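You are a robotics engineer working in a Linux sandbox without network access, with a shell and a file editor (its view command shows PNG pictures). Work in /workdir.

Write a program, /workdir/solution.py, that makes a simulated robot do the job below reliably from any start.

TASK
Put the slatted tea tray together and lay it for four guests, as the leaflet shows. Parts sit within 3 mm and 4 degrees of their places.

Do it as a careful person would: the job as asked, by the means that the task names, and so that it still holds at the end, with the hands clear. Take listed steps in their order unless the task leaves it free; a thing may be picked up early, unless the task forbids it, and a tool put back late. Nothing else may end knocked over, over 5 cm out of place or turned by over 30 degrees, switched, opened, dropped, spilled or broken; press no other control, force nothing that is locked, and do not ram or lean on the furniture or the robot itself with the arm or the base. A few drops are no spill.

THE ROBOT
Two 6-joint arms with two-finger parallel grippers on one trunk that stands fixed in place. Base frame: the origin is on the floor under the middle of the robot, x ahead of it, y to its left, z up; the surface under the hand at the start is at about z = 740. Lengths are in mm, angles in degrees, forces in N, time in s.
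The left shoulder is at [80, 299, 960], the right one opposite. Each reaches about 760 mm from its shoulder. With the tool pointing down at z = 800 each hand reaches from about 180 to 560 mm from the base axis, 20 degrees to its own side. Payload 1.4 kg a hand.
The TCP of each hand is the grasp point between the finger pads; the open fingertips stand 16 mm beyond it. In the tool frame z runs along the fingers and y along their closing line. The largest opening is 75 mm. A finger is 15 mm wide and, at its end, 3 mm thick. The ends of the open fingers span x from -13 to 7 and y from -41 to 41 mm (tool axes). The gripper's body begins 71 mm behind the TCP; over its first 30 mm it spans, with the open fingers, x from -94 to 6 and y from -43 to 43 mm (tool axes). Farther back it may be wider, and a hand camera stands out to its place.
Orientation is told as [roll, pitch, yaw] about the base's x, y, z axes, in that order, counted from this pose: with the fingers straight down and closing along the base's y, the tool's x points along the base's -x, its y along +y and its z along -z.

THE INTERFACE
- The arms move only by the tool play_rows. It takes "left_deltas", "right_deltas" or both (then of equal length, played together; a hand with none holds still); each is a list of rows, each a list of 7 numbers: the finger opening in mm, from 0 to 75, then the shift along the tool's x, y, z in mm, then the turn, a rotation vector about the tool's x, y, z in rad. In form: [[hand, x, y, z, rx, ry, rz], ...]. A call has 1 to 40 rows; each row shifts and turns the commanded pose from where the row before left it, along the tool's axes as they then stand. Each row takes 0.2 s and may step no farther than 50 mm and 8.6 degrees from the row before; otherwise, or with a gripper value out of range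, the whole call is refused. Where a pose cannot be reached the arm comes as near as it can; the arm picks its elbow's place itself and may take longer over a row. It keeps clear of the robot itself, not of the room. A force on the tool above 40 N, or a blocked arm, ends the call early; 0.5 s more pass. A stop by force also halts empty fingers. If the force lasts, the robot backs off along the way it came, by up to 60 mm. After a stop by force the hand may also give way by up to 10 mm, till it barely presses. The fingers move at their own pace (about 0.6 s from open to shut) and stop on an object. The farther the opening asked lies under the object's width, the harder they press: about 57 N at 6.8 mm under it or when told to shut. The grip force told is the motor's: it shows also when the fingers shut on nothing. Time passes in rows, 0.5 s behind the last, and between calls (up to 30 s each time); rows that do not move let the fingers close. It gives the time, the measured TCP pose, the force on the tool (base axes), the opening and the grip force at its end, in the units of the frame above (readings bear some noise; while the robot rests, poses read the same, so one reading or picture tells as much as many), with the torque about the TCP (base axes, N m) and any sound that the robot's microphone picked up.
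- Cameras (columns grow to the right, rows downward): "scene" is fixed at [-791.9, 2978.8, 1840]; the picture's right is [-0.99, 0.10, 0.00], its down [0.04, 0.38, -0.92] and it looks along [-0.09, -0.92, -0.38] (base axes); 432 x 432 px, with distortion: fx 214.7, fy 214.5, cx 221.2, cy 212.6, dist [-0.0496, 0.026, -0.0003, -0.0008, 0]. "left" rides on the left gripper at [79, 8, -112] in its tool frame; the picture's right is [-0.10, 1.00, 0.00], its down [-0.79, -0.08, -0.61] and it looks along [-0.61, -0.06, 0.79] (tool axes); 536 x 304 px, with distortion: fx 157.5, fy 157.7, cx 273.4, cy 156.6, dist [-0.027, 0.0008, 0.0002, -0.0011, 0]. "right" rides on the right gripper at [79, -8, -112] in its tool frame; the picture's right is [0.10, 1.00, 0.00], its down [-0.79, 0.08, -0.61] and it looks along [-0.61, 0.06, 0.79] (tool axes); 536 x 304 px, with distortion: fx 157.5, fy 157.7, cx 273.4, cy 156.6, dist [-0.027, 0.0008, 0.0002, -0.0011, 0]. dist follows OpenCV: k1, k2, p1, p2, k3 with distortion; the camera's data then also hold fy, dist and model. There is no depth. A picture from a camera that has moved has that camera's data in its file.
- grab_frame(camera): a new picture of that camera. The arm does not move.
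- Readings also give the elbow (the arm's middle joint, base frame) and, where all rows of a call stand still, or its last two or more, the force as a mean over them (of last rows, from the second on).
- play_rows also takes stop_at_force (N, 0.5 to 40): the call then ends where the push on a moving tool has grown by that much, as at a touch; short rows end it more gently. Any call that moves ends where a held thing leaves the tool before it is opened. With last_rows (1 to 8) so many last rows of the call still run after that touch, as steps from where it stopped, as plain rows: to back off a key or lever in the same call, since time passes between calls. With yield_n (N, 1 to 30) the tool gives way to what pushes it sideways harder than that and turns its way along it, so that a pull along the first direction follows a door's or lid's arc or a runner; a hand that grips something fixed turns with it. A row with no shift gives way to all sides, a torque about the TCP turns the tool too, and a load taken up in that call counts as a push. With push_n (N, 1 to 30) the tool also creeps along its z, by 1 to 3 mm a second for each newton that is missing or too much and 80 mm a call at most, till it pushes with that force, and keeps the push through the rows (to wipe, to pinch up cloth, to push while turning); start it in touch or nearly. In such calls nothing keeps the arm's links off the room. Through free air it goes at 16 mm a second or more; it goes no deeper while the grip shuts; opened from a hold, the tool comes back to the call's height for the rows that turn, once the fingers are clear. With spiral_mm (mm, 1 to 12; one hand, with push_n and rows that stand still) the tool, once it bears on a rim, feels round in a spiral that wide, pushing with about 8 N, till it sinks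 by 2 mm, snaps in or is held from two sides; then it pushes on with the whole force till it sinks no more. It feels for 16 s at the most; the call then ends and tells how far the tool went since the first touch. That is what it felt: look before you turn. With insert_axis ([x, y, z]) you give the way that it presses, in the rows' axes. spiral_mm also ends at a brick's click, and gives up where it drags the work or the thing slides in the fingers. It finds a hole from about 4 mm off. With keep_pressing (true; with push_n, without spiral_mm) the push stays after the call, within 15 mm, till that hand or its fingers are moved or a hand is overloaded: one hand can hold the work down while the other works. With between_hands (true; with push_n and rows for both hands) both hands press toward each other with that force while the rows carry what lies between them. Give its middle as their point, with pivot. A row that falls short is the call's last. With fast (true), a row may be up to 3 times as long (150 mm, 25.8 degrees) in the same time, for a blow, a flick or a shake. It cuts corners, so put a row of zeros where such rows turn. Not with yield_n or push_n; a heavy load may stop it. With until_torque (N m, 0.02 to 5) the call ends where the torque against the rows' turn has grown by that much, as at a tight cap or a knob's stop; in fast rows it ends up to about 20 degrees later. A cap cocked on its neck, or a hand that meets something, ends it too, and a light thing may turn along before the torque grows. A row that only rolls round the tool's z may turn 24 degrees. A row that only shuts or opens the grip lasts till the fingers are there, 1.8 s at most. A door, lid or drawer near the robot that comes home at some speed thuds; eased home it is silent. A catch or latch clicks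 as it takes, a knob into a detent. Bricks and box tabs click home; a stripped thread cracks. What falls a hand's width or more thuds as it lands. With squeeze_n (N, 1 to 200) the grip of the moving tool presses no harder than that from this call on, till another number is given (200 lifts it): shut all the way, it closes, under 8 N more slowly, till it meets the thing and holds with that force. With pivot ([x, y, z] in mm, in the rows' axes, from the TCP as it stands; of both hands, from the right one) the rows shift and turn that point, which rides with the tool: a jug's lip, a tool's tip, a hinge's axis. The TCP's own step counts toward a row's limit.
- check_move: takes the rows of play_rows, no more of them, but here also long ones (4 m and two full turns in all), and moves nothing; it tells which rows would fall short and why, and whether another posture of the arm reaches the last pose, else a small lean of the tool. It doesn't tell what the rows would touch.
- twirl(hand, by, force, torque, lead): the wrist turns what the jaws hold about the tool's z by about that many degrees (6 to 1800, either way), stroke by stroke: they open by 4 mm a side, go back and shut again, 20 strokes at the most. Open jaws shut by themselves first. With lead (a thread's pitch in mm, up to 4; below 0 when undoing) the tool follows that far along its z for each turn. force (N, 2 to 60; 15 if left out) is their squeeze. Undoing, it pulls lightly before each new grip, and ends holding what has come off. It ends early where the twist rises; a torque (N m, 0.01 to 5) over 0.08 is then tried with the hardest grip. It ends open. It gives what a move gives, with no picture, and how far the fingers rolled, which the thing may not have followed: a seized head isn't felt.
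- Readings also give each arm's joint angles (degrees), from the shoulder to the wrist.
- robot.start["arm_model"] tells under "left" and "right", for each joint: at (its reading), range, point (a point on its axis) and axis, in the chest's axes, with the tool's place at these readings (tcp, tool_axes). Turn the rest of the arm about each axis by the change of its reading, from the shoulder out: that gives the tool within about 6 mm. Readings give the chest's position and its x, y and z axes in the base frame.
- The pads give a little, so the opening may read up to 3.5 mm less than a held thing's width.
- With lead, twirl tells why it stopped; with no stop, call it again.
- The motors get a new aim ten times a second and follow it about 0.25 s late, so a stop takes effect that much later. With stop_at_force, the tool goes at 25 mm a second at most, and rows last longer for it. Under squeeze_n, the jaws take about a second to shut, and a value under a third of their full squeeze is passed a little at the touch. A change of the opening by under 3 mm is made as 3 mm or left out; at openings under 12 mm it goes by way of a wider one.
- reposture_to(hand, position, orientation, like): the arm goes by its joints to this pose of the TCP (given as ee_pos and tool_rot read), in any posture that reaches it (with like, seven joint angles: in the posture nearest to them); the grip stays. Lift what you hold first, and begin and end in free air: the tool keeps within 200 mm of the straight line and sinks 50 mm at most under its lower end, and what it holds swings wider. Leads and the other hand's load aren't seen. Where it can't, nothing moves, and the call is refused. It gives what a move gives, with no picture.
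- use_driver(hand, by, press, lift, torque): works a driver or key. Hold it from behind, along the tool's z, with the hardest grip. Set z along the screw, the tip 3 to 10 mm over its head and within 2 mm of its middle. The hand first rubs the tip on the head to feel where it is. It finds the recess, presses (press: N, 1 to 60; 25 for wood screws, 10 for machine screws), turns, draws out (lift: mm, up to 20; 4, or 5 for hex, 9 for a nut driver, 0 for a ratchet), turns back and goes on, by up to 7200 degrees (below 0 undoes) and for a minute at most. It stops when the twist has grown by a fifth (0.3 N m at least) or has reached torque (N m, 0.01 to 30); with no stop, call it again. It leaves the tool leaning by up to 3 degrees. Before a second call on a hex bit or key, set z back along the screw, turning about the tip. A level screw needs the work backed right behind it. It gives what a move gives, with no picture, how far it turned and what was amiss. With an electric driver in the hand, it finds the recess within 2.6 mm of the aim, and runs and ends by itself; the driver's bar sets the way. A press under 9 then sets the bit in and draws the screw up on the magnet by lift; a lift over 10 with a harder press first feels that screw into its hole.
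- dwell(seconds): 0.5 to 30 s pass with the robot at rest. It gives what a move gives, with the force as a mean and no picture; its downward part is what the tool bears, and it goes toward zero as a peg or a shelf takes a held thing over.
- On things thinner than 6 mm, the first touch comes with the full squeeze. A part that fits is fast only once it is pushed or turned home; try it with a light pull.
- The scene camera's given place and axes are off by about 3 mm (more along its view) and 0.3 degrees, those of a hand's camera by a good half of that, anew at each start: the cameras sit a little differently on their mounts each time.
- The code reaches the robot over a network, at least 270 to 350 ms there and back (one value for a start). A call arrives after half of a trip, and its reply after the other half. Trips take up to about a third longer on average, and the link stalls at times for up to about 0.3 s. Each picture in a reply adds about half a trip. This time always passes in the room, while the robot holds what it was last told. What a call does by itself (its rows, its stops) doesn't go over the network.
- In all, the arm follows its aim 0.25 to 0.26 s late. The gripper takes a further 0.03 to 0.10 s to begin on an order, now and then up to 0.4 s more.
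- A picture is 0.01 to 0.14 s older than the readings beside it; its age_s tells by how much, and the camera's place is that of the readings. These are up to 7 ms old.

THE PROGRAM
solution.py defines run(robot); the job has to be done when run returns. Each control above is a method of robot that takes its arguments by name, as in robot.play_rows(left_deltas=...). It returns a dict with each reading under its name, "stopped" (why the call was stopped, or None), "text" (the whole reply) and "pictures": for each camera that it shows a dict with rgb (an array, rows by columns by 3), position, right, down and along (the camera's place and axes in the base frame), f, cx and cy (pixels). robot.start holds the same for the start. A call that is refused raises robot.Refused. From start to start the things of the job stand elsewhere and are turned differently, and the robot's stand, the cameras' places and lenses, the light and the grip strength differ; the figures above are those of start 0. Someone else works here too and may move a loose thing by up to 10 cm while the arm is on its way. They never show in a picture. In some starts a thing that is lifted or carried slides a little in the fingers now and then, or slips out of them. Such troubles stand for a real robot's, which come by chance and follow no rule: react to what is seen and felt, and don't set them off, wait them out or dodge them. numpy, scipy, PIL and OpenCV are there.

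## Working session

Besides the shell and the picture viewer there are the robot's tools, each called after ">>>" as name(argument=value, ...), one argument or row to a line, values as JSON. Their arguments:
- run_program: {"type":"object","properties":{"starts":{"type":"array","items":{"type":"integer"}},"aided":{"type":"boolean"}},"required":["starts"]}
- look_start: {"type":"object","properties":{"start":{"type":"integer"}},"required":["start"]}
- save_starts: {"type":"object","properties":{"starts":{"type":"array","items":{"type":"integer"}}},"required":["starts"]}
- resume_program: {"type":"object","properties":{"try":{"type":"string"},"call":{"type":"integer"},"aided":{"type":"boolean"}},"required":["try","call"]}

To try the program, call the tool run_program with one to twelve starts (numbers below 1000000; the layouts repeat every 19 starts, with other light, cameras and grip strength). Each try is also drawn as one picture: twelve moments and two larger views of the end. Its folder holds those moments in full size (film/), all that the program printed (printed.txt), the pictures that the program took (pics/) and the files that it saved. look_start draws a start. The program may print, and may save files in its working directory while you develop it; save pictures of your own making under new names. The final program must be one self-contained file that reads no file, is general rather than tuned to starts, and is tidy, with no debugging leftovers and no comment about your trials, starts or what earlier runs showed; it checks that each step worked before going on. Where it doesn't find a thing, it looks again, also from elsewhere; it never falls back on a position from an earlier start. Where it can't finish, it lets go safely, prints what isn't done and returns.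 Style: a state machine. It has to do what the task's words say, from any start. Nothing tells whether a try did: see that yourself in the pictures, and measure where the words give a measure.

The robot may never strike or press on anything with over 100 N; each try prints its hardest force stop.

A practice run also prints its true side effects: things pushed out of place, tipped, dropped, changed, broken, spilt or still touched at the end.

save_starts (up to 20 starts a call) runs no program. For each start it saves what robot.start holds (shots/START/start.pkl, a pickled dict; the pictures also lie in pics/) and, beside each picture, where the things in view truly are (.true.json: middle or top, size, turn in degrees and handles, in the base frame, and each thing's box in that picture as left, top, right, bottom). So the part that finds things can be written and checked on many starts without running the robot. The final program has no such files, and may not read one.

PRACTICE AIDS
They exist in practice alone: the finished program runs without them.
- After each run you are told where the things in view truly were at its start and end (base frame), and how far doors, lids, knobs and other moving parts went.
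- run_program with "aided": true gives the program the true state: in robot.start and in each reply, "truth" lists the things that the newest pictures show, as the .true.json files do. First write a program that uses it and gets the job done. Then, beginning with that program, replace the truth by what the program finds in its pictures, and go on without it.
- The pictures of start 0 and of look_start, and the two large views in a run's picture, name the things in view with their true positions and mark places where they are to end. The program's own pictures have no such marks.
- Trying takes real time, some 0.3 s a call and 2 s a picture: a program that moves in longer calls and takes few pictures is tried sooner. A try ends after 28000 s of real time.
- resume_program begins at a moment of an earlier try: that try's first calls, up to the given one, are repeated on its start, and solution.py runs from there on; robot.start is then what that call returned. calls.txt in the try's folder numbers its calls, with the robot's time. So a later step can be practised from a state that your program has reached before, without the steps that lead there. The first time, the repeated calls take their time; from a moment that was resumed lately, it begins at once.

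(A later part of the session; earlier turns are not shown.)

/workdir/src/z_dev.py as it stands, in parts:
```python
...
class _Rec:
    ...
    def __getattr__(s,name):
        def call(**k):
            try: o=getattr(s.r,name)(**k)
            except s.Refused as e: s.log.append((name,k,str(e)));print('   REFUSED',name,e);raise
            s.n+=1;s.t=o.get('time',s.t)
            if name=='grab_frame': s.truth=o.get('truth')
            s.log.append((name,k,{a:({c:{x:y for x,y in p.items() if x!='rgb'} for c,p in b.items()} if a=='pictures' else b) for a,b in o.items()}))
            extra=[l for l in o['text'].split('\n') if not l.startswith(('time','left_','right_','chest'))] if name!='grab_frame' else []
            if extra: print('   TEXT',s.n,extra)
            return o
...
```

```bash
cd /workdir; sed -i "s/not l.startswith(('time','left_','right_','chest'))/not l.startswith(('time','left_','right_','chest')) and 'joints allow' not in l/" src/z_dev.py; grep -v "joints allow a turn about the tool's z of: \[[-0-9., ]*\]\"\]$" runs/011_start1/printed.txt > /tmp/p.txt; wc -l /tmp/p.txt; head -130 /tmp/p.txt | cut -c1-190
```

```text
802 /tmp/p.txt
     0s survey 
      0 l see 12F   
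      0 r see  7    
      5 l see 10    
      7 l see 10F   
      9 l see  8F   
     11 l see  2    
     14 r see  9F   
     16 r see  6F   
     18 r see  0    
     20 r see  0    
    36s reach drip pan left at [347.1 590.7 740. ] tilt 0 to drip pan [323.4 343.6]
     23 l see  8F -- ['drip pan']  grasp [-1.6  1.9 64.3 -0.3 -0.4  0.1]
    41s search 
     25 l see  6F -- ['drip pan'] 
     27 l see  2  -- ['drip pan'] 
     29 l see 10F P1.00  
    54s reach drip pan left at [304.1 560.4 740. ] tilt 0 to drip pan [322.9 344.2]
     31 l see 10F P1.00   grasp [ 1.4  2.3 63.4  0.1  0.3 -0.3]
    56s grasp 
     33 l see  9F P1.00   grasp [-0.1  0.1 24.4  0.1  0.2 -0.2]
     35 l see  8F P1.00   grasp [-0.6  0.2  0.8  0.  -0.1  0.2]
    67s carry width 5.7
     38 l see  9F P1.00   inhand [ 1.3 -0.1  1.  -0.1  0.   0.1]
     40 l see  5  P1.00   est [-1.1 -3.9 51.9] yaw 0.5 lean 0.7 TRUE [-4. -4. 53.] yaw 0.0 tilt 1 inhand [ 1.3 -0.1  0.9 -0.1  0.   0.1]
    72s set_down 
     42 l see  6F P1.00   est [-0.  -3.1 17.3] yaw 0.0 lean 0.7 TRUE [-2. -3. 18.] yaw 0.0 tilt 1 inhand [ 1.4 -0.1  0.9 -0.1 -0.   0.1]
     45 l see  6F P1.00   est [-0.9  1.7 20.8] yaw -0.1 lean 0.4 TRUE [-3.  2. 22.] yaw 0.0 tilt 0 inhand [ 1.4 -0.1  0.9 -0.1 -0.   0.1]
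     48 l see  6F P1.00   est [-0.4 -0.3 18.5] yaw -0.1 lean 0.3 TRUE [-2. -1. 19.] yaw 0.0 tilt 0 inhand [ 1.4 -0.1  0.9 -0.1 -0.   0.1]
     50 l see  6F P1.00   est [-0.2  1.4 -1.2] yaw 0.1 lean 0.1 TRUE [-2.  1.  0.] yaw 0.0 tilt 1 inhand [ 1.4 -0.1  0.8 -0.1 -0.1  0.2]
    90s check width 15.8
     54 l see  5F P1.00   est [-1.7  1.2 -0. ] yaw 0.1 lean 0.1 TRUE [-2.  1. -2.] yaw 0.0 tilt 0
     56 l see  5F P1.00   est [-1.8  1.2 -0.1] yaw 0.1 lean 0.1 TRUE [-2.  1. -2.] yaw 0.0 tilt 0
    94s reach drip pan left at [325.3 345.1 749.2] tilt 0 to drip pan [324.  343.4]
     58 l see  6F P1.00   est [-1.7  1.2 -0.1] yaw 0.1 lean 0.1 TRUE [-2.  1. -2.] yaw 0.0 tilt 0 grasp [ 0.4 -0.7 62.6  0.  -0.3  0.2]
    96s grasp 
     60 l see  6F P1.00   est [-1.7  1.2 -0.1] yaw 0.1 lean 0.2 TRUE [-2.  1. -2.] yaw 0.0 tilt 0 grasp [-0.1  2.6 25.2 -0.4 -0.1  0.1]
     63 l see  6F P1.00   est [-1.6  1.2 -0.1] yaw 0.1 lean 0.2 TRUE [-2.  1. -2.] yaw 0.0 tilt 0 grasp [-0.3 -0.3 23.5  0.1 -0.  -0.3]
     65 l see  6F P1.00   est [-1.5  1.2 -0.2] yaw 0.1 lean 0.2 TRUE [-2.  1. -2.] yaw 0.0 tilt 0 grasp [-0.7 -0.5  0.3  0.2 -0.1 -0.2]
   110s carry width 5.7
     68 l see  6F P1.00   est [-1.6 -1.7 30.7] yaw 0.4 lean 0.8 TRUE [-3. -2. 30.] yaw 0.0 tilt 0 inhand [0.9 0.1 1.2 0.4 0.2 0.1]
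     70 l see  6F P1.00   est [-1.9  2.9 48.8] yaw 0.1 lean 0.7 TRUE [-3.  3. 49.] yaw 0.0 tilt 1 inhand [0.9 0.2 0.8 0.4 0.3 0.2]
   112s set_down 
     72 l see  6F P1.00   est [ 1.3 -3.7 17.2] yaw -0.1 lean 0.7 TRUE [ 0. -4. 17.] yaw 0.0 tilt 1 inhand [0.9 0.2 0.7 0.4 0.2 0.2]
     75 l see  6F P1.00   est [-0.5 -0.1 19.6] yaw 0.3 lean 0.1 TRUE [-2. -1. 20.] yaw 0.0 tilt 1 inhand [0.9 0.2 0.7 0.4 0.2 0.2]
     77 l see  6F P1.00   est [ 0.5 -1.7 -0.6] yaw 0.0 lean 0.3 TRUE [ 0. -2.  0.] yaw 0.0 tilt 1 inhand [0.9 0.2 0.6 0.4 0.2 0.2]
   126s check width 15.8
     81 l see  5F P1.00   est [-0.2 -1.8 -0. ] yaw 0.0 lean 0.1 TRUE [ 0. -2. -2.] yaw 0.0 tilt 0
     83 l see  5F P1.00   est [-0.2 -1.8 -0. ] yaw 0.0 lean 0.1 TRUE [ 0. -2. -2.] yaw 0.0 tilt 0
   130s reach slat 1 left at [228.3  58.  740. ] tilt 0 to slat 1 [326.7 443.2]
     85 l see  7  P1.00   grasp [-3.6  0.1 56.8  0.9 -0.4  0.1]
   138s grasp 
     87 l see  7  P0.84   grasp [ 1.2  3.3 15.7 -0.3  0.  -0.1]
     90 l see  7  P0.83   grasp [ 1.4  1.1 14.8 -0.1 -0.2 -0.3]
     93 l see  7  P0.85   grasp [-1.7  0.7 14.9 -0.1 -0.2 -0.1]
     96 l see  7  P0.85   grasp [-0.8  0.1 15.2  0.   0.1  0.1]
     98 l see  7  P0.83   grasp [-1.6  0.8 -1.5 -0.  -0.2  0.1]
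    101 l see  7  P0.83   grasp [ 0.4  0.2  1.7 -0.2 -0.   0. ]
   162s carry width 29.1
    104 l see  7  --   inhand [-0.2 -0.1 -1.4  0.1  0.1 -0. ]
    106 l see 11F P1.00   est [ 1.2  2.5 32.1] yaw -0.2 lean 1.0 TRUE [ 1.  2. 33.] yaw 0.0 tilt 2 inhand [ 0.3 -0.  -1.7 -0.1 -0.4  0. ]
   168s set_down 
    108 l see 11F P0.82   est [-0.1  0.5 16.7] yaw -0.1 lean 0.7 TRUE [ 0.  0. 17.] yaw 0.0 tilt 1 inhand [-0.2  0.1 -1.3 -0.   0.2 -0.1]
    110 l see 11F P1.00   est [-0.4 -0.2 -0.2] yaw 0.0 lean 0.8 TRUE [-1. -1.  0.] yaw 0.0 tilt 1 inhand [-0.2  0.  -1.3 -0.6  0.3 -0.1]
   178s check width 32.1
    114 l see 11F P0.99   est [ 0.3 -0.3 -1. ] yaw 0.0 lean 0.7 TRUE [ 1. -1.  0.] yaw 0.0 tilt 0
    116 l see 12F P0.96   est [ 0.5 -0.2 -1.3] yaw 0.0 lean 0.8 TRUE [ 1. -1.  0.] yaw 0.0 tilt 0
   181s reach slat 2 left at [350.6  63.3 739.8] tilt 0 to slat 2 [325.9 403.7]
    118 l see  6  P1.00   grasp [ 0.8  0.5 56.3  0.3  0.   0.1]
   186s grasp 
    120 l see  6  P0.94   grasp [-0.9 -0.  16.4  0.2 -0.3 -0.1]
    122 l see  6  P0.90   grasp [-1.7  0.3 -1.1  0.1 -0.3  0. ]
    125 l see  6  P0.89   grasp [-0.  -0.9  1.5  0.1  0.1  0.1]
   200s carry width 29.1
    128 l see  5  --   inhand [ 0.9 -0.3  0.2 -0.3  0.  -0.2]
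    130 l see 11F P0.81   est [-2.1  0.4 31.9] yaw 0.3 lean 3.5 TRUE [-2.  0. 29.] yaw 0.0 tilt 1 inhand [ 0.4 -0.2 -0.8  0.1  2.8  0.3]
   205s set_down 
    132 l see 11F P0.90   est [-0.5  1.3 14.4] yaw 0.4 lean 1.3 TRUE [ 0.  1. 11.] yaw 0.0 tilt 2 inhand [ 0.4 -0.2 -0.9  0.8  3.7  0.6]
    135 l see 11F P0.91   est [-0.1  3.1 17.7] yaw -0.1 lean 1.2 TRUE [ 0.  3. 15.] yaw 0.0 tilt 2 inhand [ 0.3 -0.2 -1.2  0.9  4.3  0.5]
    138 l see 11F P0.85   est [ 0.7 -0.4 14.7] yaw 0.0 lean 0.3 TRUE [ 1. -1. 12.] yaw 0.0 tilt 4 inhand [ 0.3 -0.2 -1.4  1.1  4.3  0.6]
    141 l see 11F P0.85   est [ 0.2 -0.5 16. ] yaw -0.0 lean 0.2 TRUE [ 0. -1. 14.] yaw 0.0 tilt 3 inhand [ 0.3 -0.1 -1.6  1.3  4.3  0.6]
    143 l see 11F P1.00   est [ 0.  -1.2  1.7] yaw -0.3 lean 0.1 TRUE [ 0. -1.  0.] yaw 0.0 tilt 1 inhand [ 0.   0.1 -2.7  1.1  4.3  0.3]
   225s check width 31.9
    147 l see 11F P0.99   est [ 0.  -1.1  0. ] yaw -0.2 lean 1.1 TRUE [ 0. -1.  0.] yaw 0.0 tilt 0
    149 l see 10F P0.94   est [-0.  -0.9 -0.5] yaw -0.3 lean 1.5 TRUE [ 0. -1.  0.] yaw 0.0 tilt 0
   229s reach slat 3 left at [297.1 102.9 739.9] tilt 0 to slat 3 [325.5 364.2]
    151 l see  6F P1.00   grasp [-3.7  0.6 54.7  0.2 -1.   0.8]
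   234s grasp 
    153 l see  5  P0.91   grasp [-0.5  0.8 16.   0.  -0.3 -0.3]
    155 l see  5  P0.85   grasp [ 0.3  0.2  0.7  0.2 -0.  -0.3]
   TEXT 157 ["left joints allow a turn about the tool's z of: [70.0, -170.0]", 'stopped in row 6 (left hand): the held thing left the tool; the commanded pose is now the measured one']
grasp: the left arm was stopped: stopped in row 6 (left hand): the held thing left the tool; the commanded pose is now the measured one
   246s recover 
    161 l see  6F P0.89  
   251s reach slat 3 left at [299.6 103.5 767. ] tilt 0 to slat 3 [325.6 363.8]
    163 l see  6F P0.86   grasp [-0.1  1.8 55.8 -0.   0.2 -0. ]
   253s grasp 
    165 l see  6F P0.83   grasp [-0.8  1.7 15.5 -0.2 -0.   0.2]
    168 l see  6F P0.83   grasp [-0.6 -0.1 13.5 -0.2 -0.3  0.2]
    170 l see  5  P0.81   grasp [ 0.2 -0.3  0.9 -0.   0.1  0.2]
grasp: the fingers closed to 0.0 mm on the slat
   264s recover 
    174 l see  6F P0.88  
   269s reach slat 3 left at [300.5 102.2 765.1] tilt 10 to slat 3 [325.6 363.5]
    176 l see  7F P0.84   grasp [-11.5  -1.3  54.3   0.1   0.5   0.4]
   271s grasp 
    178 l see  6F P0.84   grasp [-4.5  0.3 15.8  0.1 -0.2  0.8]
    181 l see  6F P0.83   grasp [-2.7  1.  15.2 -0.1 -0.2  0.2]
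    183 l see  6F P0.87   grasp [ 0.2  0.4  1.2 -0.1 -0.2 -0.3]
grasp: the fingers closed to 0.0 mm on the slat
   283s recover 
    187 l see  7F P0.90  
   288s reach slat 3 left at [299.8  99.  761.2] tilt 10 to slat 3 [325.7 363.3]
    189 l see  6  P0.94   grasp [16.8 -2.4 62.3 -0.  -0.4  0.2]
   290s grasp 
    191 l see  5  P0.94   grasp [ 1.6  0.3 21.8 -0.2 -0.3 -0. ]
    194 l see  5  P0.97   grasp [ 2.  -1.4 17.4  0.1  0.2 -0.2]
    197 l see  5  P0.97   grasp [ 2.4 -0.5 16.3 -0.   0.1 -0.2]
    199 l see  5  P0.97   grasp [-0.7  0.3  0.9 -0.1  0.  -0.2]
   307s carry width 29.1
    202 l see  5  P0.95   inhand [ 1.2  1.3 -0.9  6.8 -0.2 -0.9]
    204 l see  9F P0.97 ['drip pan']  est [ 1.2 -0.3 32.6] yaw -0.3 lean 1.5 TRUE [ 1. -1. 32.] yaw 0.0 tilt 8 inhand [ 1.3  1.2 -0.4  6.2  0.4 -1. ]
   313s set_down 
    206 l see 10F P1.00 ['drip pan']  est [-0.1 -1.3 15.1] yaw 0.4 lean 1.5 TRUE [-1. -1. 15.] yaw 0.0 tilt 7 inhand [ 1.2  1.1 -1.   4.9  0.1 -0.8]
    209 l see 10F P0.94 ['drip pan']  est [ 0.9 -0.2 15.4] yaw -0.2 lean 0.8 TRUE [ 0.  0. 15.] yaw 0.0 tilt 6 inhand [ 1.2  0.9 -1.3  4.1  0.1 -0.6]
    212 l see 10F P1.00 ['drip pan']  est [ 0.7  0.1 15.5] yaw -0.1 lean 0.9 TRUE [ 0.  0. 16.] yaw 0.0 tilt 5 inhand [ 1.2  0.8 -1.6  3.4  0.1 -0.5]
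    215 l see 10F P0.92 ['drip pan']  est [-0.5 -0.  17.6] yaw -0.1 lean 0.1 TRUE [-1.  0. 18.] yaw 0.0 tilt 4 inhand [ 1.2  0.8 -1.6  3.1  0.1 -0.5]
    218 l see 10F P0.94 ['drip pan']  est [ 1.  -1.  15.6] yaw -0.1 lean 0.5 TRUE [ 0. -1. 16.] yaw 0.0 tilt 4 inhand [ 1.2  0.7 -1.8  2.7  0.  -0.4]
    221 l see 10F P0.92 ['drip pan']  est [ 0.4  0.5 15.8] yaw 0.1 lean 0.1 TRUE [ 0.  0. 16.] yaw 0.0 tilt 3 inhand [ 1.2  0.6 -1.8  2.5  0.1 -0.4]
    223 l see  9F P1.00 ['drip pan']  est [0.3 0.4 0.2] yaw -0.1 lean 0.6 TRUE [0. 0. 1.] yaw 0.0 tilt 3 inhand [ 1.2  0.5 -1.9  1.9  0.4 -0.3]
```

```bash
cd /workdir && ls && wc -l src/* && cat build.py && cat src/a_geometry.py src/b_shapes.py
```

```text
build.py
dev
list_truth.py
mont.py
pics
runs
shots
show.py
showlog.py
solution.py
src
start0
v
   96 src/a_geometry.py
  287 src/b_shapes.py
  211 src/c_vision.py
  201 src/d_arm.py
  284 src/e_world.py
  197 src/f_planner.py
  326 src/g_job.py
   63 src/z_dev.py
 1665 total
import glob,sys
files=sorted(glob.glob('/workdir/src/[a-y]_*.py'))+([] if 'final' in sys.argv else ['/workdir/src/z_dev.py'])
open('/workdir/solution.py','w').write('\n'.join(open(f).read().rstrip()+'\n' for f in files))
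"""Put the slatted tea tray together and lay it for four guests.

The hand cameras keep a model of the table up to date by fitting the parts' outlines to each picture; the same fit
calibrates the arms. A planner picks arm and grasp for each part, and a state machine works through the leaflet.
Lengths are in mm, angles in degrees, poses are 4 x 4 matrices in the base frame.
"""
import cv2
import numpy as np
from scipy.spatial.transform import Rotation

TABLE = 740.0
UP = np.array([0.0, 0.0, 1.0])


# ---------------------------------------------------------------------------------------------------------- geometry

def turn(axis, degrees):
    """Rotation matrices about a coordinate axis."""
    angle = np.radians(degrees)
    j, k = (axis + 1) % 3, (axis + 2) % 3
    R = np.zeros(np.shape(angle) + (3, 3))
    R[..., axis, axis] = 1
    R[..., j, j] = R[..., k, k] = np.cos(angle)
    R[..., k, j] = np.sin(angle)
    R[..., j, k] = -np.sin(angle)
    return R


def pose(position=(0, 0, 0), R=np.eye(3)):
    position = np.asarray(position, float)
    T = np.zeros(np.broadcast_shapes(position.shape[:-1], R.shape[:-2]) + (4, 4))
    T[..., :3, :3], T[..., :3, 3], T[..., 3, 3] = R, position, 1
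    return T


def flat(x, y, z, yaw=0.0):
    return pose(np.stack(np.broadcast_arrays(x, y, z), -1), turn(2, yaw))


def inverse(T):
    R = np.swapaxes(T[..., :3, :3], -1, -2)
    return pose(-(R @ T[..., :3, 3:])[..., 0], R)


def apply(T, points):
    return points @ np.swapaxes(T[..., :3, :3], -1, -2) + T[..., None, :3, 3]


def raised(T, height):
    return flat(0, 0, height) @ T


def nudge(x):
    """The pose made by a shift and a rotation vector."""
    return pose(x[:3], Rotation.from_rotvec(np.array(x[3:], float), degrees=True).as_matrix())


def difference(A, B):
    """Shift and rotation vector that lead from pose A to pose B, in A's axes."""
    D = inverse(A) @ B
    return np.r_[D[:3, 3], Rotation.from_matrix(D[:3, :3]).as_rotvec(degrees=True)]


def heading(T):
    return np.degrees(np.arctan2(T[..., 1, 0] - T[..., 0, 1], T[..., 0, 0] + T[..., 1, 1]))


def lean(T):
    return np.degrees(np.arccos(np.clip(T[..., 2, 2], -1, 1)))


def upright(T):
    return flat(*T[:3, 3], heading(T))


def wrap(angle, period=360.0):
    return (angle + period / 2) % period - period / 2


def length(v):
    return np.sqrt((v * v).sum(-1))


def unit(v):
    return v / (length(v)[..., None] + 1e-12)


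def resample(corners, step):
    """Points at even distances along a polyline, and its direction there."""
    corners = np.array(corners, float)
    run = np.r_[0, np.cumsum(length(np.diff(corners, axis=0)))]
    n = max(1, round(run[-1] / step))
    at = (np.arange(n) + 0.5) * run[-1] / n
    before, here, after = (np.stack([np.interp(at + d, run, c) for c in corners.T], -1) for d in (-step, 0, step))
    return here, unit(after - before)


# ------------------------------------------------------------------------------------------------------------ shapes
# An edge is a row of: point, tangent, outward direction, and colour weights under which inside is brighter than outside.

POINT, TANGENT, OUTWARD, CONTRAST = slice(0, 3), slice(3, 6), slice(6, 9), slice(9, 12)
YELLOW, DARK_RED, STEEL = (0.4, 0.7, -0.7), (-0.3, -0.9, 0.7), (-0.6, 0.0, 0.9)
CLAY, GREEN, BRIGHT, DARK = (1.1, -1.5, 0.1), (-1.0, 0.7, 0.3), (0.25, 0.25, 0.25), (-0.3, -0.3, -0.3)
COLOUR = {YELLOW: "yellow", DARK_RED: "red", STEEL: "grey", CLAY: "red", GREEN: "green", DARK: "grey"}


def edges(points, tangents, outward, contrast):
    return np.hstack(np.broadcast_arrays(points, tangents, np.array(outward, float), np.array(contrast, float)))


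def line(a, b, outward, contrast, step=5.0):
    return edges(*resample([a, b], step), outward, contrast)


def rectangle(x, y, z, contrast, corner=2.0, step=5.0):
    return np.vstack([line((corner - x, s * y, z), (x - corner, s * y, z), (0, s, 0), contrast, step) for s in (-1, 1)]
                     + [line((s * x, corner - y, z), (s * x, y - corner, z), (s, 0, 0), contrast, step) for s in (-1, 1)])


def facing(E, eye):
    return ((eye - E[:, POINT]) * E[:, OUTWARD]).sum(1) > 0


def loop(radius, z, n=40):
    """Points and tangents round the z axis; the radius is a number or a function of the angle."""
    def at(angle):
        r = radius(wrap(angle)) if callable(radius) else radius
        return np.c_[r * np.cos(np.radians(angle)), r * np.sin(np.radians(angle)), np.full(n, z)]
    angle = np.arange(n) * 360.0 / n
    return at(angle), unit(at(angle + 1) - at(angle - 1))


def tube(curve, thickness, eye, side, contrast):
    """One side of the outline of a round bar that follows a curve; on a loop, side 1 is the outer one."""
    points, tangents = curve
    outward = side * unit(np.cross(tangents, eye - points))
    return edges(points + outward * np.reshape(thickness, (-1, 1)), tangents, outward, contrast)


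def box_distance(P, middle, half):
    d = np.abs(P - middle) - half
    return length(np.maximum(d, 0)) + np.minimum(d.max(-1), 0)


class Lathe:
    """A solid of revolution, given as (radius, height) from the bottom up."""

    def __init__(self, *profile):
        self.r, self.z = np.array(profile, float).T
        self.samples, along = resample(profile, 1.0)
        self.normals = np.c_[along[:, 1], -along[:, 0]]

    def distance(self, P):
        slope = np.interp(P[..., 2], self.samples[:, 1], np.maximum(self.normals[:, 0], 0.6))
        side = (length(P[..., :2]) - np.interp(P[..., 2], self.z, self.r)) * slope
        ends = np.maximum(P[..., 2] - self.z[-1], self.z[0] - P[..., 2])
        return np.hypot(np.maximum(side, 0), np.maximum(ends, 0)) + np.minimum(np.maximum(side, ends), 0)

    def outline(self, eye, contrast, step=3.5):
        (r, z), (nr, nz) = self.samples.T, self.normals.T
        cosine = (nr * r + nz * (z - eye[2])) / (nr * length(eye[:2]) + 1e-9)
        seen = (np.abs(cosine) < 0.985) & (z > 3)
        rows = [np.zeros((0, 12))]
        for side in (-1, 1) if seen.sum() > 2 else ():
            angle = np.arctan2(eye[1], eye[0]) + side * np.arccos(cosine[seen])
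            ring = np.c_[np.cos(angle), np.sin(angle)]
            points, normals = np.c_[ring * r[seen, None], z[seen]], np.c_[ring * nr[seen, None], nz[seen]]
            run = np.r_[0, np.cumsum(length(np.diff(points, axis=0)))]
            keep = np.unique(run // step, return_index=True)[1]
            rows.append(edges(points, unit(np.cross(normals, eye - points)), normals, contrast)[keep])
        return np.vstack(rows)


class Shape:
    """A kind of part, standing on z = 0. Its period is the turn after which it looks the same (0: any turn), its waist
    the height of the middle of what one sees of it, and its skin a grid of points on its upper side."""
    count, period, scale_doubt = 1, 0, 0.007

    def __init__(self):
        x, y = (np.linspace(-h, h, int(h / 0.75) + 1) for h in self.half)
        skin = np.stack(np.meshgrid(x, y, self.height + 1.0), -1).reshape(-1, 3)
        falling = np.arange(len(skin))
        while len(falling):
            gap = self.distance(skin[falling])
            falling = falling[(gap > 0.3) & (skin[falling, 2] > 0)]
            skin[falling, 2] -= np.maximum(0.25, 0.8 * self.distance(skin[falling]))
        self.skin = skin[skin[:, 2] > 0]

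    def against_itself(self, E, eye):
        """Which edges the eye sees in front of the part's own body."""
        beyond = E[:, None, POINT] + unit(E[:, POINT] - eye)[:, None] * np.arange(5.0, 60, 5)[:, None]
        return self.distance(beyond + E[:, None, OUTWARD]).min(1, initial=1.0) < 0

    def rim(self, curve, thickness, eye):
        E = tube(curve, thickness, eye, 1, self.contrast)
        E[self.against_itself(E, eye), CONTRAST] = BRIGHT
        return E

    def flanks(self, E, eye):
        return E[~self.against_itself(E, eye)]


class Frame(Shape):
    name, half, height, waist, period, contrast = "frame", (136, 88), 48, 24, 180, DARK_RED
    inner, ledge, ledge_top, floor = (120.3, 80.4), 70.0, 36.0, 9.5

    def distance(self, P):
        block = box_distance(P, (0, 0, self.height / 2), (*self.half, self.height / 2))
        well = box_distance(P, (0, 0, self.floor + 500), (self.inner[0], self.ledge, 500))
        pockets = box_distance(P, (0, 0, self.ledge_top + 500), (*self.inner, 500))
        return np.maximum(block, -np.minimum(well, pockets))

    def outline(self, eye):
        top, foot = (rectangle(*self.half, z, self.contrast, 4, 7) for z in (self.height - 0.4, 0.4))
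        inner = rectangle(*self.inner, self.height - 0.4, BRIGHT, 4, 7)
        inner[:, OUTWARD] *= -1
        walls = unit(eye - inner[:, POINT])
        return np.vstack([top[~facing(top, eye)], foot[facing(foot, eye)], inner[(walls * inner[:, OUTWARD]).sum(1) > 0.15]])


class Pan(Shape):
    name, half, height, waist, period, contrast = "drip pan", (117, 67), 25, 20, 180, STEEL
    wall, fin = 22.5, (29.0, 3.0)

    def distance(self, P):
        walls = box_distance(P[..., :2], 0, self.half) + 0.3 * (self.wall - P[..., 2])
        shell = np.maximum(np.maximum(walls, np.abs(P[..., 2] - self.wall / 2) - self.wall / 2), np.minimum(-walls, P[..., 2]) - 2)
        return np.minimum(shell, box_distance(P, (0, 0, self.height / 2), (*self.fin, self.height / 2)))

    def outline(self, eye):
        return rectangle(*self.half, self.wall, self.contrast, 14, 6)


class Slat(Shape):
    name, half, height, waist, period, contrast, count = "slat", (15, 79), 12, 11, 180, YELLOW, 6

    def distance(self, P):
        return box_distance(P, (0, 0, self.height / 2), (*self.half, self.height / 2))

    def outline(self, eye):
        return rectangle(*self.half, self.height, self.contrast, 2, 5.5)


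class Teapot(Shape):
    name, half, height, waist, period, contrast = "teapot", (59, 29), 57, 27, 360, CLAY
    body = Lathe((17, 0), (24, 6), (27.5, 13), (28.5, 20), (27, 30), (23, 43), (19.5, 53), (19.5, 57))
    spout = resample([(27, 0, 20), (36, 0, 25), (43, 0, 34), (48, 0, 45), (55, 0, 54)], 3.5)
    handle = resample([(-23, 0, 42), (-34, 0, 46), (-45, 0, 44), (-52, 0, 35), (-50, 0, 24), (-41, 0, 16), (-28, 0, 13)], 3.5)
    bars = ((spout, np.linspace(6, 3, len(spout[0]))), (handle, np.full(len(handle[0]), 3.2)))
    mouth = loop(18.2, 55.7, 28)

    def distance(self, P):
        d = self.body.distance(P)
        for (points, _), thickness in self.bars:
            d = np.minimum(d, (length(P[..., None, :] - points[::2]) - thickness[::2]).min(-1))
        return d

    def outline(self, eye):
        bars = [tube(curve, thickness, eye, side, CLAY) for curve, thickness in self.bars for side in (-1, 1)]
        return np.vstack([self.flanks(np.vstack([self.body.outline(eye, CLAY)] + bars), eye),
                          self.flanks(tube(self.mouth, 1.3, eye, 1, CLAY), eye), tube(self.mouth, 1.3, eye, -1, (0.7, 0, 0))])


class Pitcher(Shape):
    name, half, height, waist, period, contrast = "pitcher", (30, 28), 66, 36, 360, GREEN
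    body = Lathe((19, 0), (24, 6), (27, 14), (28, 22), (27, 34), (24.5, 48), (23.3, 57), (23.8, 66))
    mouth = loop(lambda angle: 22.8 + 5.5 * np.exp(-(angle / 17) ** 2), 64.7, 56)

    def distance(self, P):
        return np.minimum(self.body.distance(P), length(P - (25, 0, 62)) - 4)

    def outline(self, eye):
        inner = tube(self.mouth, 1.3, eye, -1, BRIGHT)
        return np.vstack([self.flanks(self.body.outline(eye, GREEN), eye), self.rim(self.mouth, 1.3, eye),
                          inner[inner[:, POINT][:, :2] @ unit(eye[:2]) > -5]])


class Sieve(Shape):
    name, half, height, waist, contrast = "sieve", (29, 29), 26, 25, STEEL
    body = Lathe((16, 0), (19, 13), (27.5, 14), (29, 26))
    mouth = loop(28.3, 25.3, 44)

    def distance(self, P):
        return self.body.distance(P)

    def outline(self, eye):
        return tube(self.mouth, 0.7, eye, 1, STEEL)


class Lid(Shape):
    name, half, height, waist, contrast = "lid", (21, 21), 29, 11, CLAY
    body = Lathe((15.5, 0), (15.5, 8), (21, 8.2), (21, 10.5), (5, 17), (4.5, 18), (6, 21), (6, 26), (4, 29))
    brim = loop(19.8, 9.4, 36)

    def distance(self, P):
        return self.body.distance(P)

    def outline(self, eye):
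        return tube(self.brim, 1.2, eye, 1, CLAY)


class Cup(Shape):
    name, half, height, waist, contrast, count = "cup", (24, 24), 32, 23, STEEL, 4
    body = Lathe((13, 0), (13.5, 3), (17, 6), (20, 12), (21.5, 20), (22.7, 27), (23.8, 32))
    mouth = loop(22.6, 30.8, 36)

    def distance(self, P):
        return self.body.distance(P)

    def outline(self, eye):
        return np.vstack([self.flanks(self.body.outline(eye, STEEL), eye), self.rim(self.mouth, 1.2, eye)])


SHAPES = FRAME, PAN, SLAT, TEAPOT, PITCHER, SIEVE, LID, CUP = (
    Frame(), Pan(), Slat(), Teapot(), Pitcher(), Sieve(), Lid(), Cup())


class Gripper:
    """A gripper in its tool frame; the right one mirrors the left. A section is (z, least x, most x, least y, most y)."""
    contrast = DARK

    def __init__(self, sign):
        self.sign = sign

    def solids(self, opening):
        """Both fingers, the rack, the body, the wrist and the camera, each as the corners of a run of sections."""
        h = opening / 2
        finger = np.array([(16, -5, 6.5, h, h + 3), (-10, -23, 6.5, h, h + 7.7), (-51, -53, 6.5, h, h + 25),
                           (-70, -94, 6.5, h, h + 25)])
        solids = [finger, finger * (1, 1, 1, -1, -1), [(-62, -12, 5, h - 35, h), (-75, -12, 5, h - 35, h)],
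                  [(-71, -94, 4, -37, 43), (-92, -94, 4, -37, 43), (-135, -76, -12, -32, 32)],
                  [(-135, -80, -8, -36, 36), (-215, -105, 5, -50, 50)],
                  [(-100, 64, 86, -8, 24), (-118, 64, 96, -8, 24), (-145, -10, 80, -16, 24)]]
        return [np.array([[(x0, y0, z), (x1, y0, z), (x1, y1, z), (x0, y1, z)] for z, x0, x1, y0, y1 in solid])
                * (1, self.sign, 1) for solid in solids]

    def cloud(self, opening):
        """Points all over the surface, denser towards the fingertips."""
        points = []
        for solid in self.solids(opening):
            for a, b in zip(solid, solid[1:]):
                step = 5 if a[0, 2] > 0 else 12 if a[0, 2] > -50 else 22
                for share in np.linspace(0, 1, int(abs(a[0, 2] - b[0, 2]) / step) + 2):
                    ring = a + (b - a) * share
                    points += [np.linspace(p, q, int(length(p - q) / step) + 1, endpoint=False)
                               for p, q in zip(ring, np.roll(ring, -1, 0))]
        return np.unique(np.vstack(points).round(1), axis=0)

    def outline(self, eye):
        """What the hand's own camera sees of the wide open gripper."""
        E = np.vstack([line(a, b, outward, DARK, 3.0) for a, b, outward in GRIPPER_EDGES])
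        E[:, 1:9:3] *= self.sign
        return E

    def distance(self, P):
        return np.full(P.shape[:-1], np.inf)


GRIPPER_EDGES = (
    ((6.2, -40.8, 14.8), (6.2, -44.7, -7.2), (0, -1, 0)), ((6.2, -46.0, -12.2), (6.2, -62.1, -50.7), (0, -1, 0)),
    ((6.2, 40.9, 14.8), (6.2, 44.8, -7.2), (0, 1, 0)), ((6.2, 46.1, -12.2), (6.2, 60.2, -46.2), (0, 1, 0)),
    ((6.2, -39.4, 16.3), (6.2, -37.8, 16.3), (0, 0, 1)), ((6.2, 39.8, 16.3), (6.2, 38.2, 16.3), (0, 0, 1)),
    ((-6.8, -36.5, 10.3), (-42.8, -37.1, -39.2), (0, 1, 0)), ((-8.8, 36.9, 6.8), (-32.8, 37.5, -29.2), (0, -1, 0)),
    ((2.2, -63.6, -60.7), (-28.8, -63.4, -60.7), (0, -1, 0)), ((2.2, 62.2, -69.2), (-22.8, 62.1, -69.2), (0, 1, 0)),
    ((6.2, 61.4, -51.2), (6.2, 61.4, -66.2), (0, 1, 0)), ((5.2, 2.3, -65.2), (5.2, 2.6, -71.2), (0, -1, 0)),
    ((5.2, 6.2, -62.2), (5.2, 24.2, -62.1), (0, 0, 1)), ((3.2, -17.8, -71.9), (3.2, 0.2, -71.9), (0, 0, 1)))


def hidden(shape, points, eye, margin):
    """Which points the shape hides from the eye, or nearly so; all are in the shape's own axes."""
    way = eye - points
    way[np.abs(way) < 1e-6] = 1e-6
    low, high = np.r_[-np.array(shape.half), 0] - 2, np.r_[shape.half, shape.height] + 2
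    a, b = (low - points) / way, (high - points) / way
    first = np.maximum(np.minimum(a, b).max(1), 3 / length(way))
    last = np.minimum(np.maximum(a, b).min(1), 1)
    hit = np.flatnonzero(first < last)
    share = first[hit, None] + (last - first)[hit, None] * np.linspace(0, 1, 16) ** 1.5
    allowed = np.minimum(margin, 0.15 * share * length(way)[hit, None] - 1.2)
    result = np.zeros(len(points), bool)
    result[hit] = (shape.distance(points[hit, None] + way[hit, None] * share[..., None]) < allowed).any(1)
    return result
```

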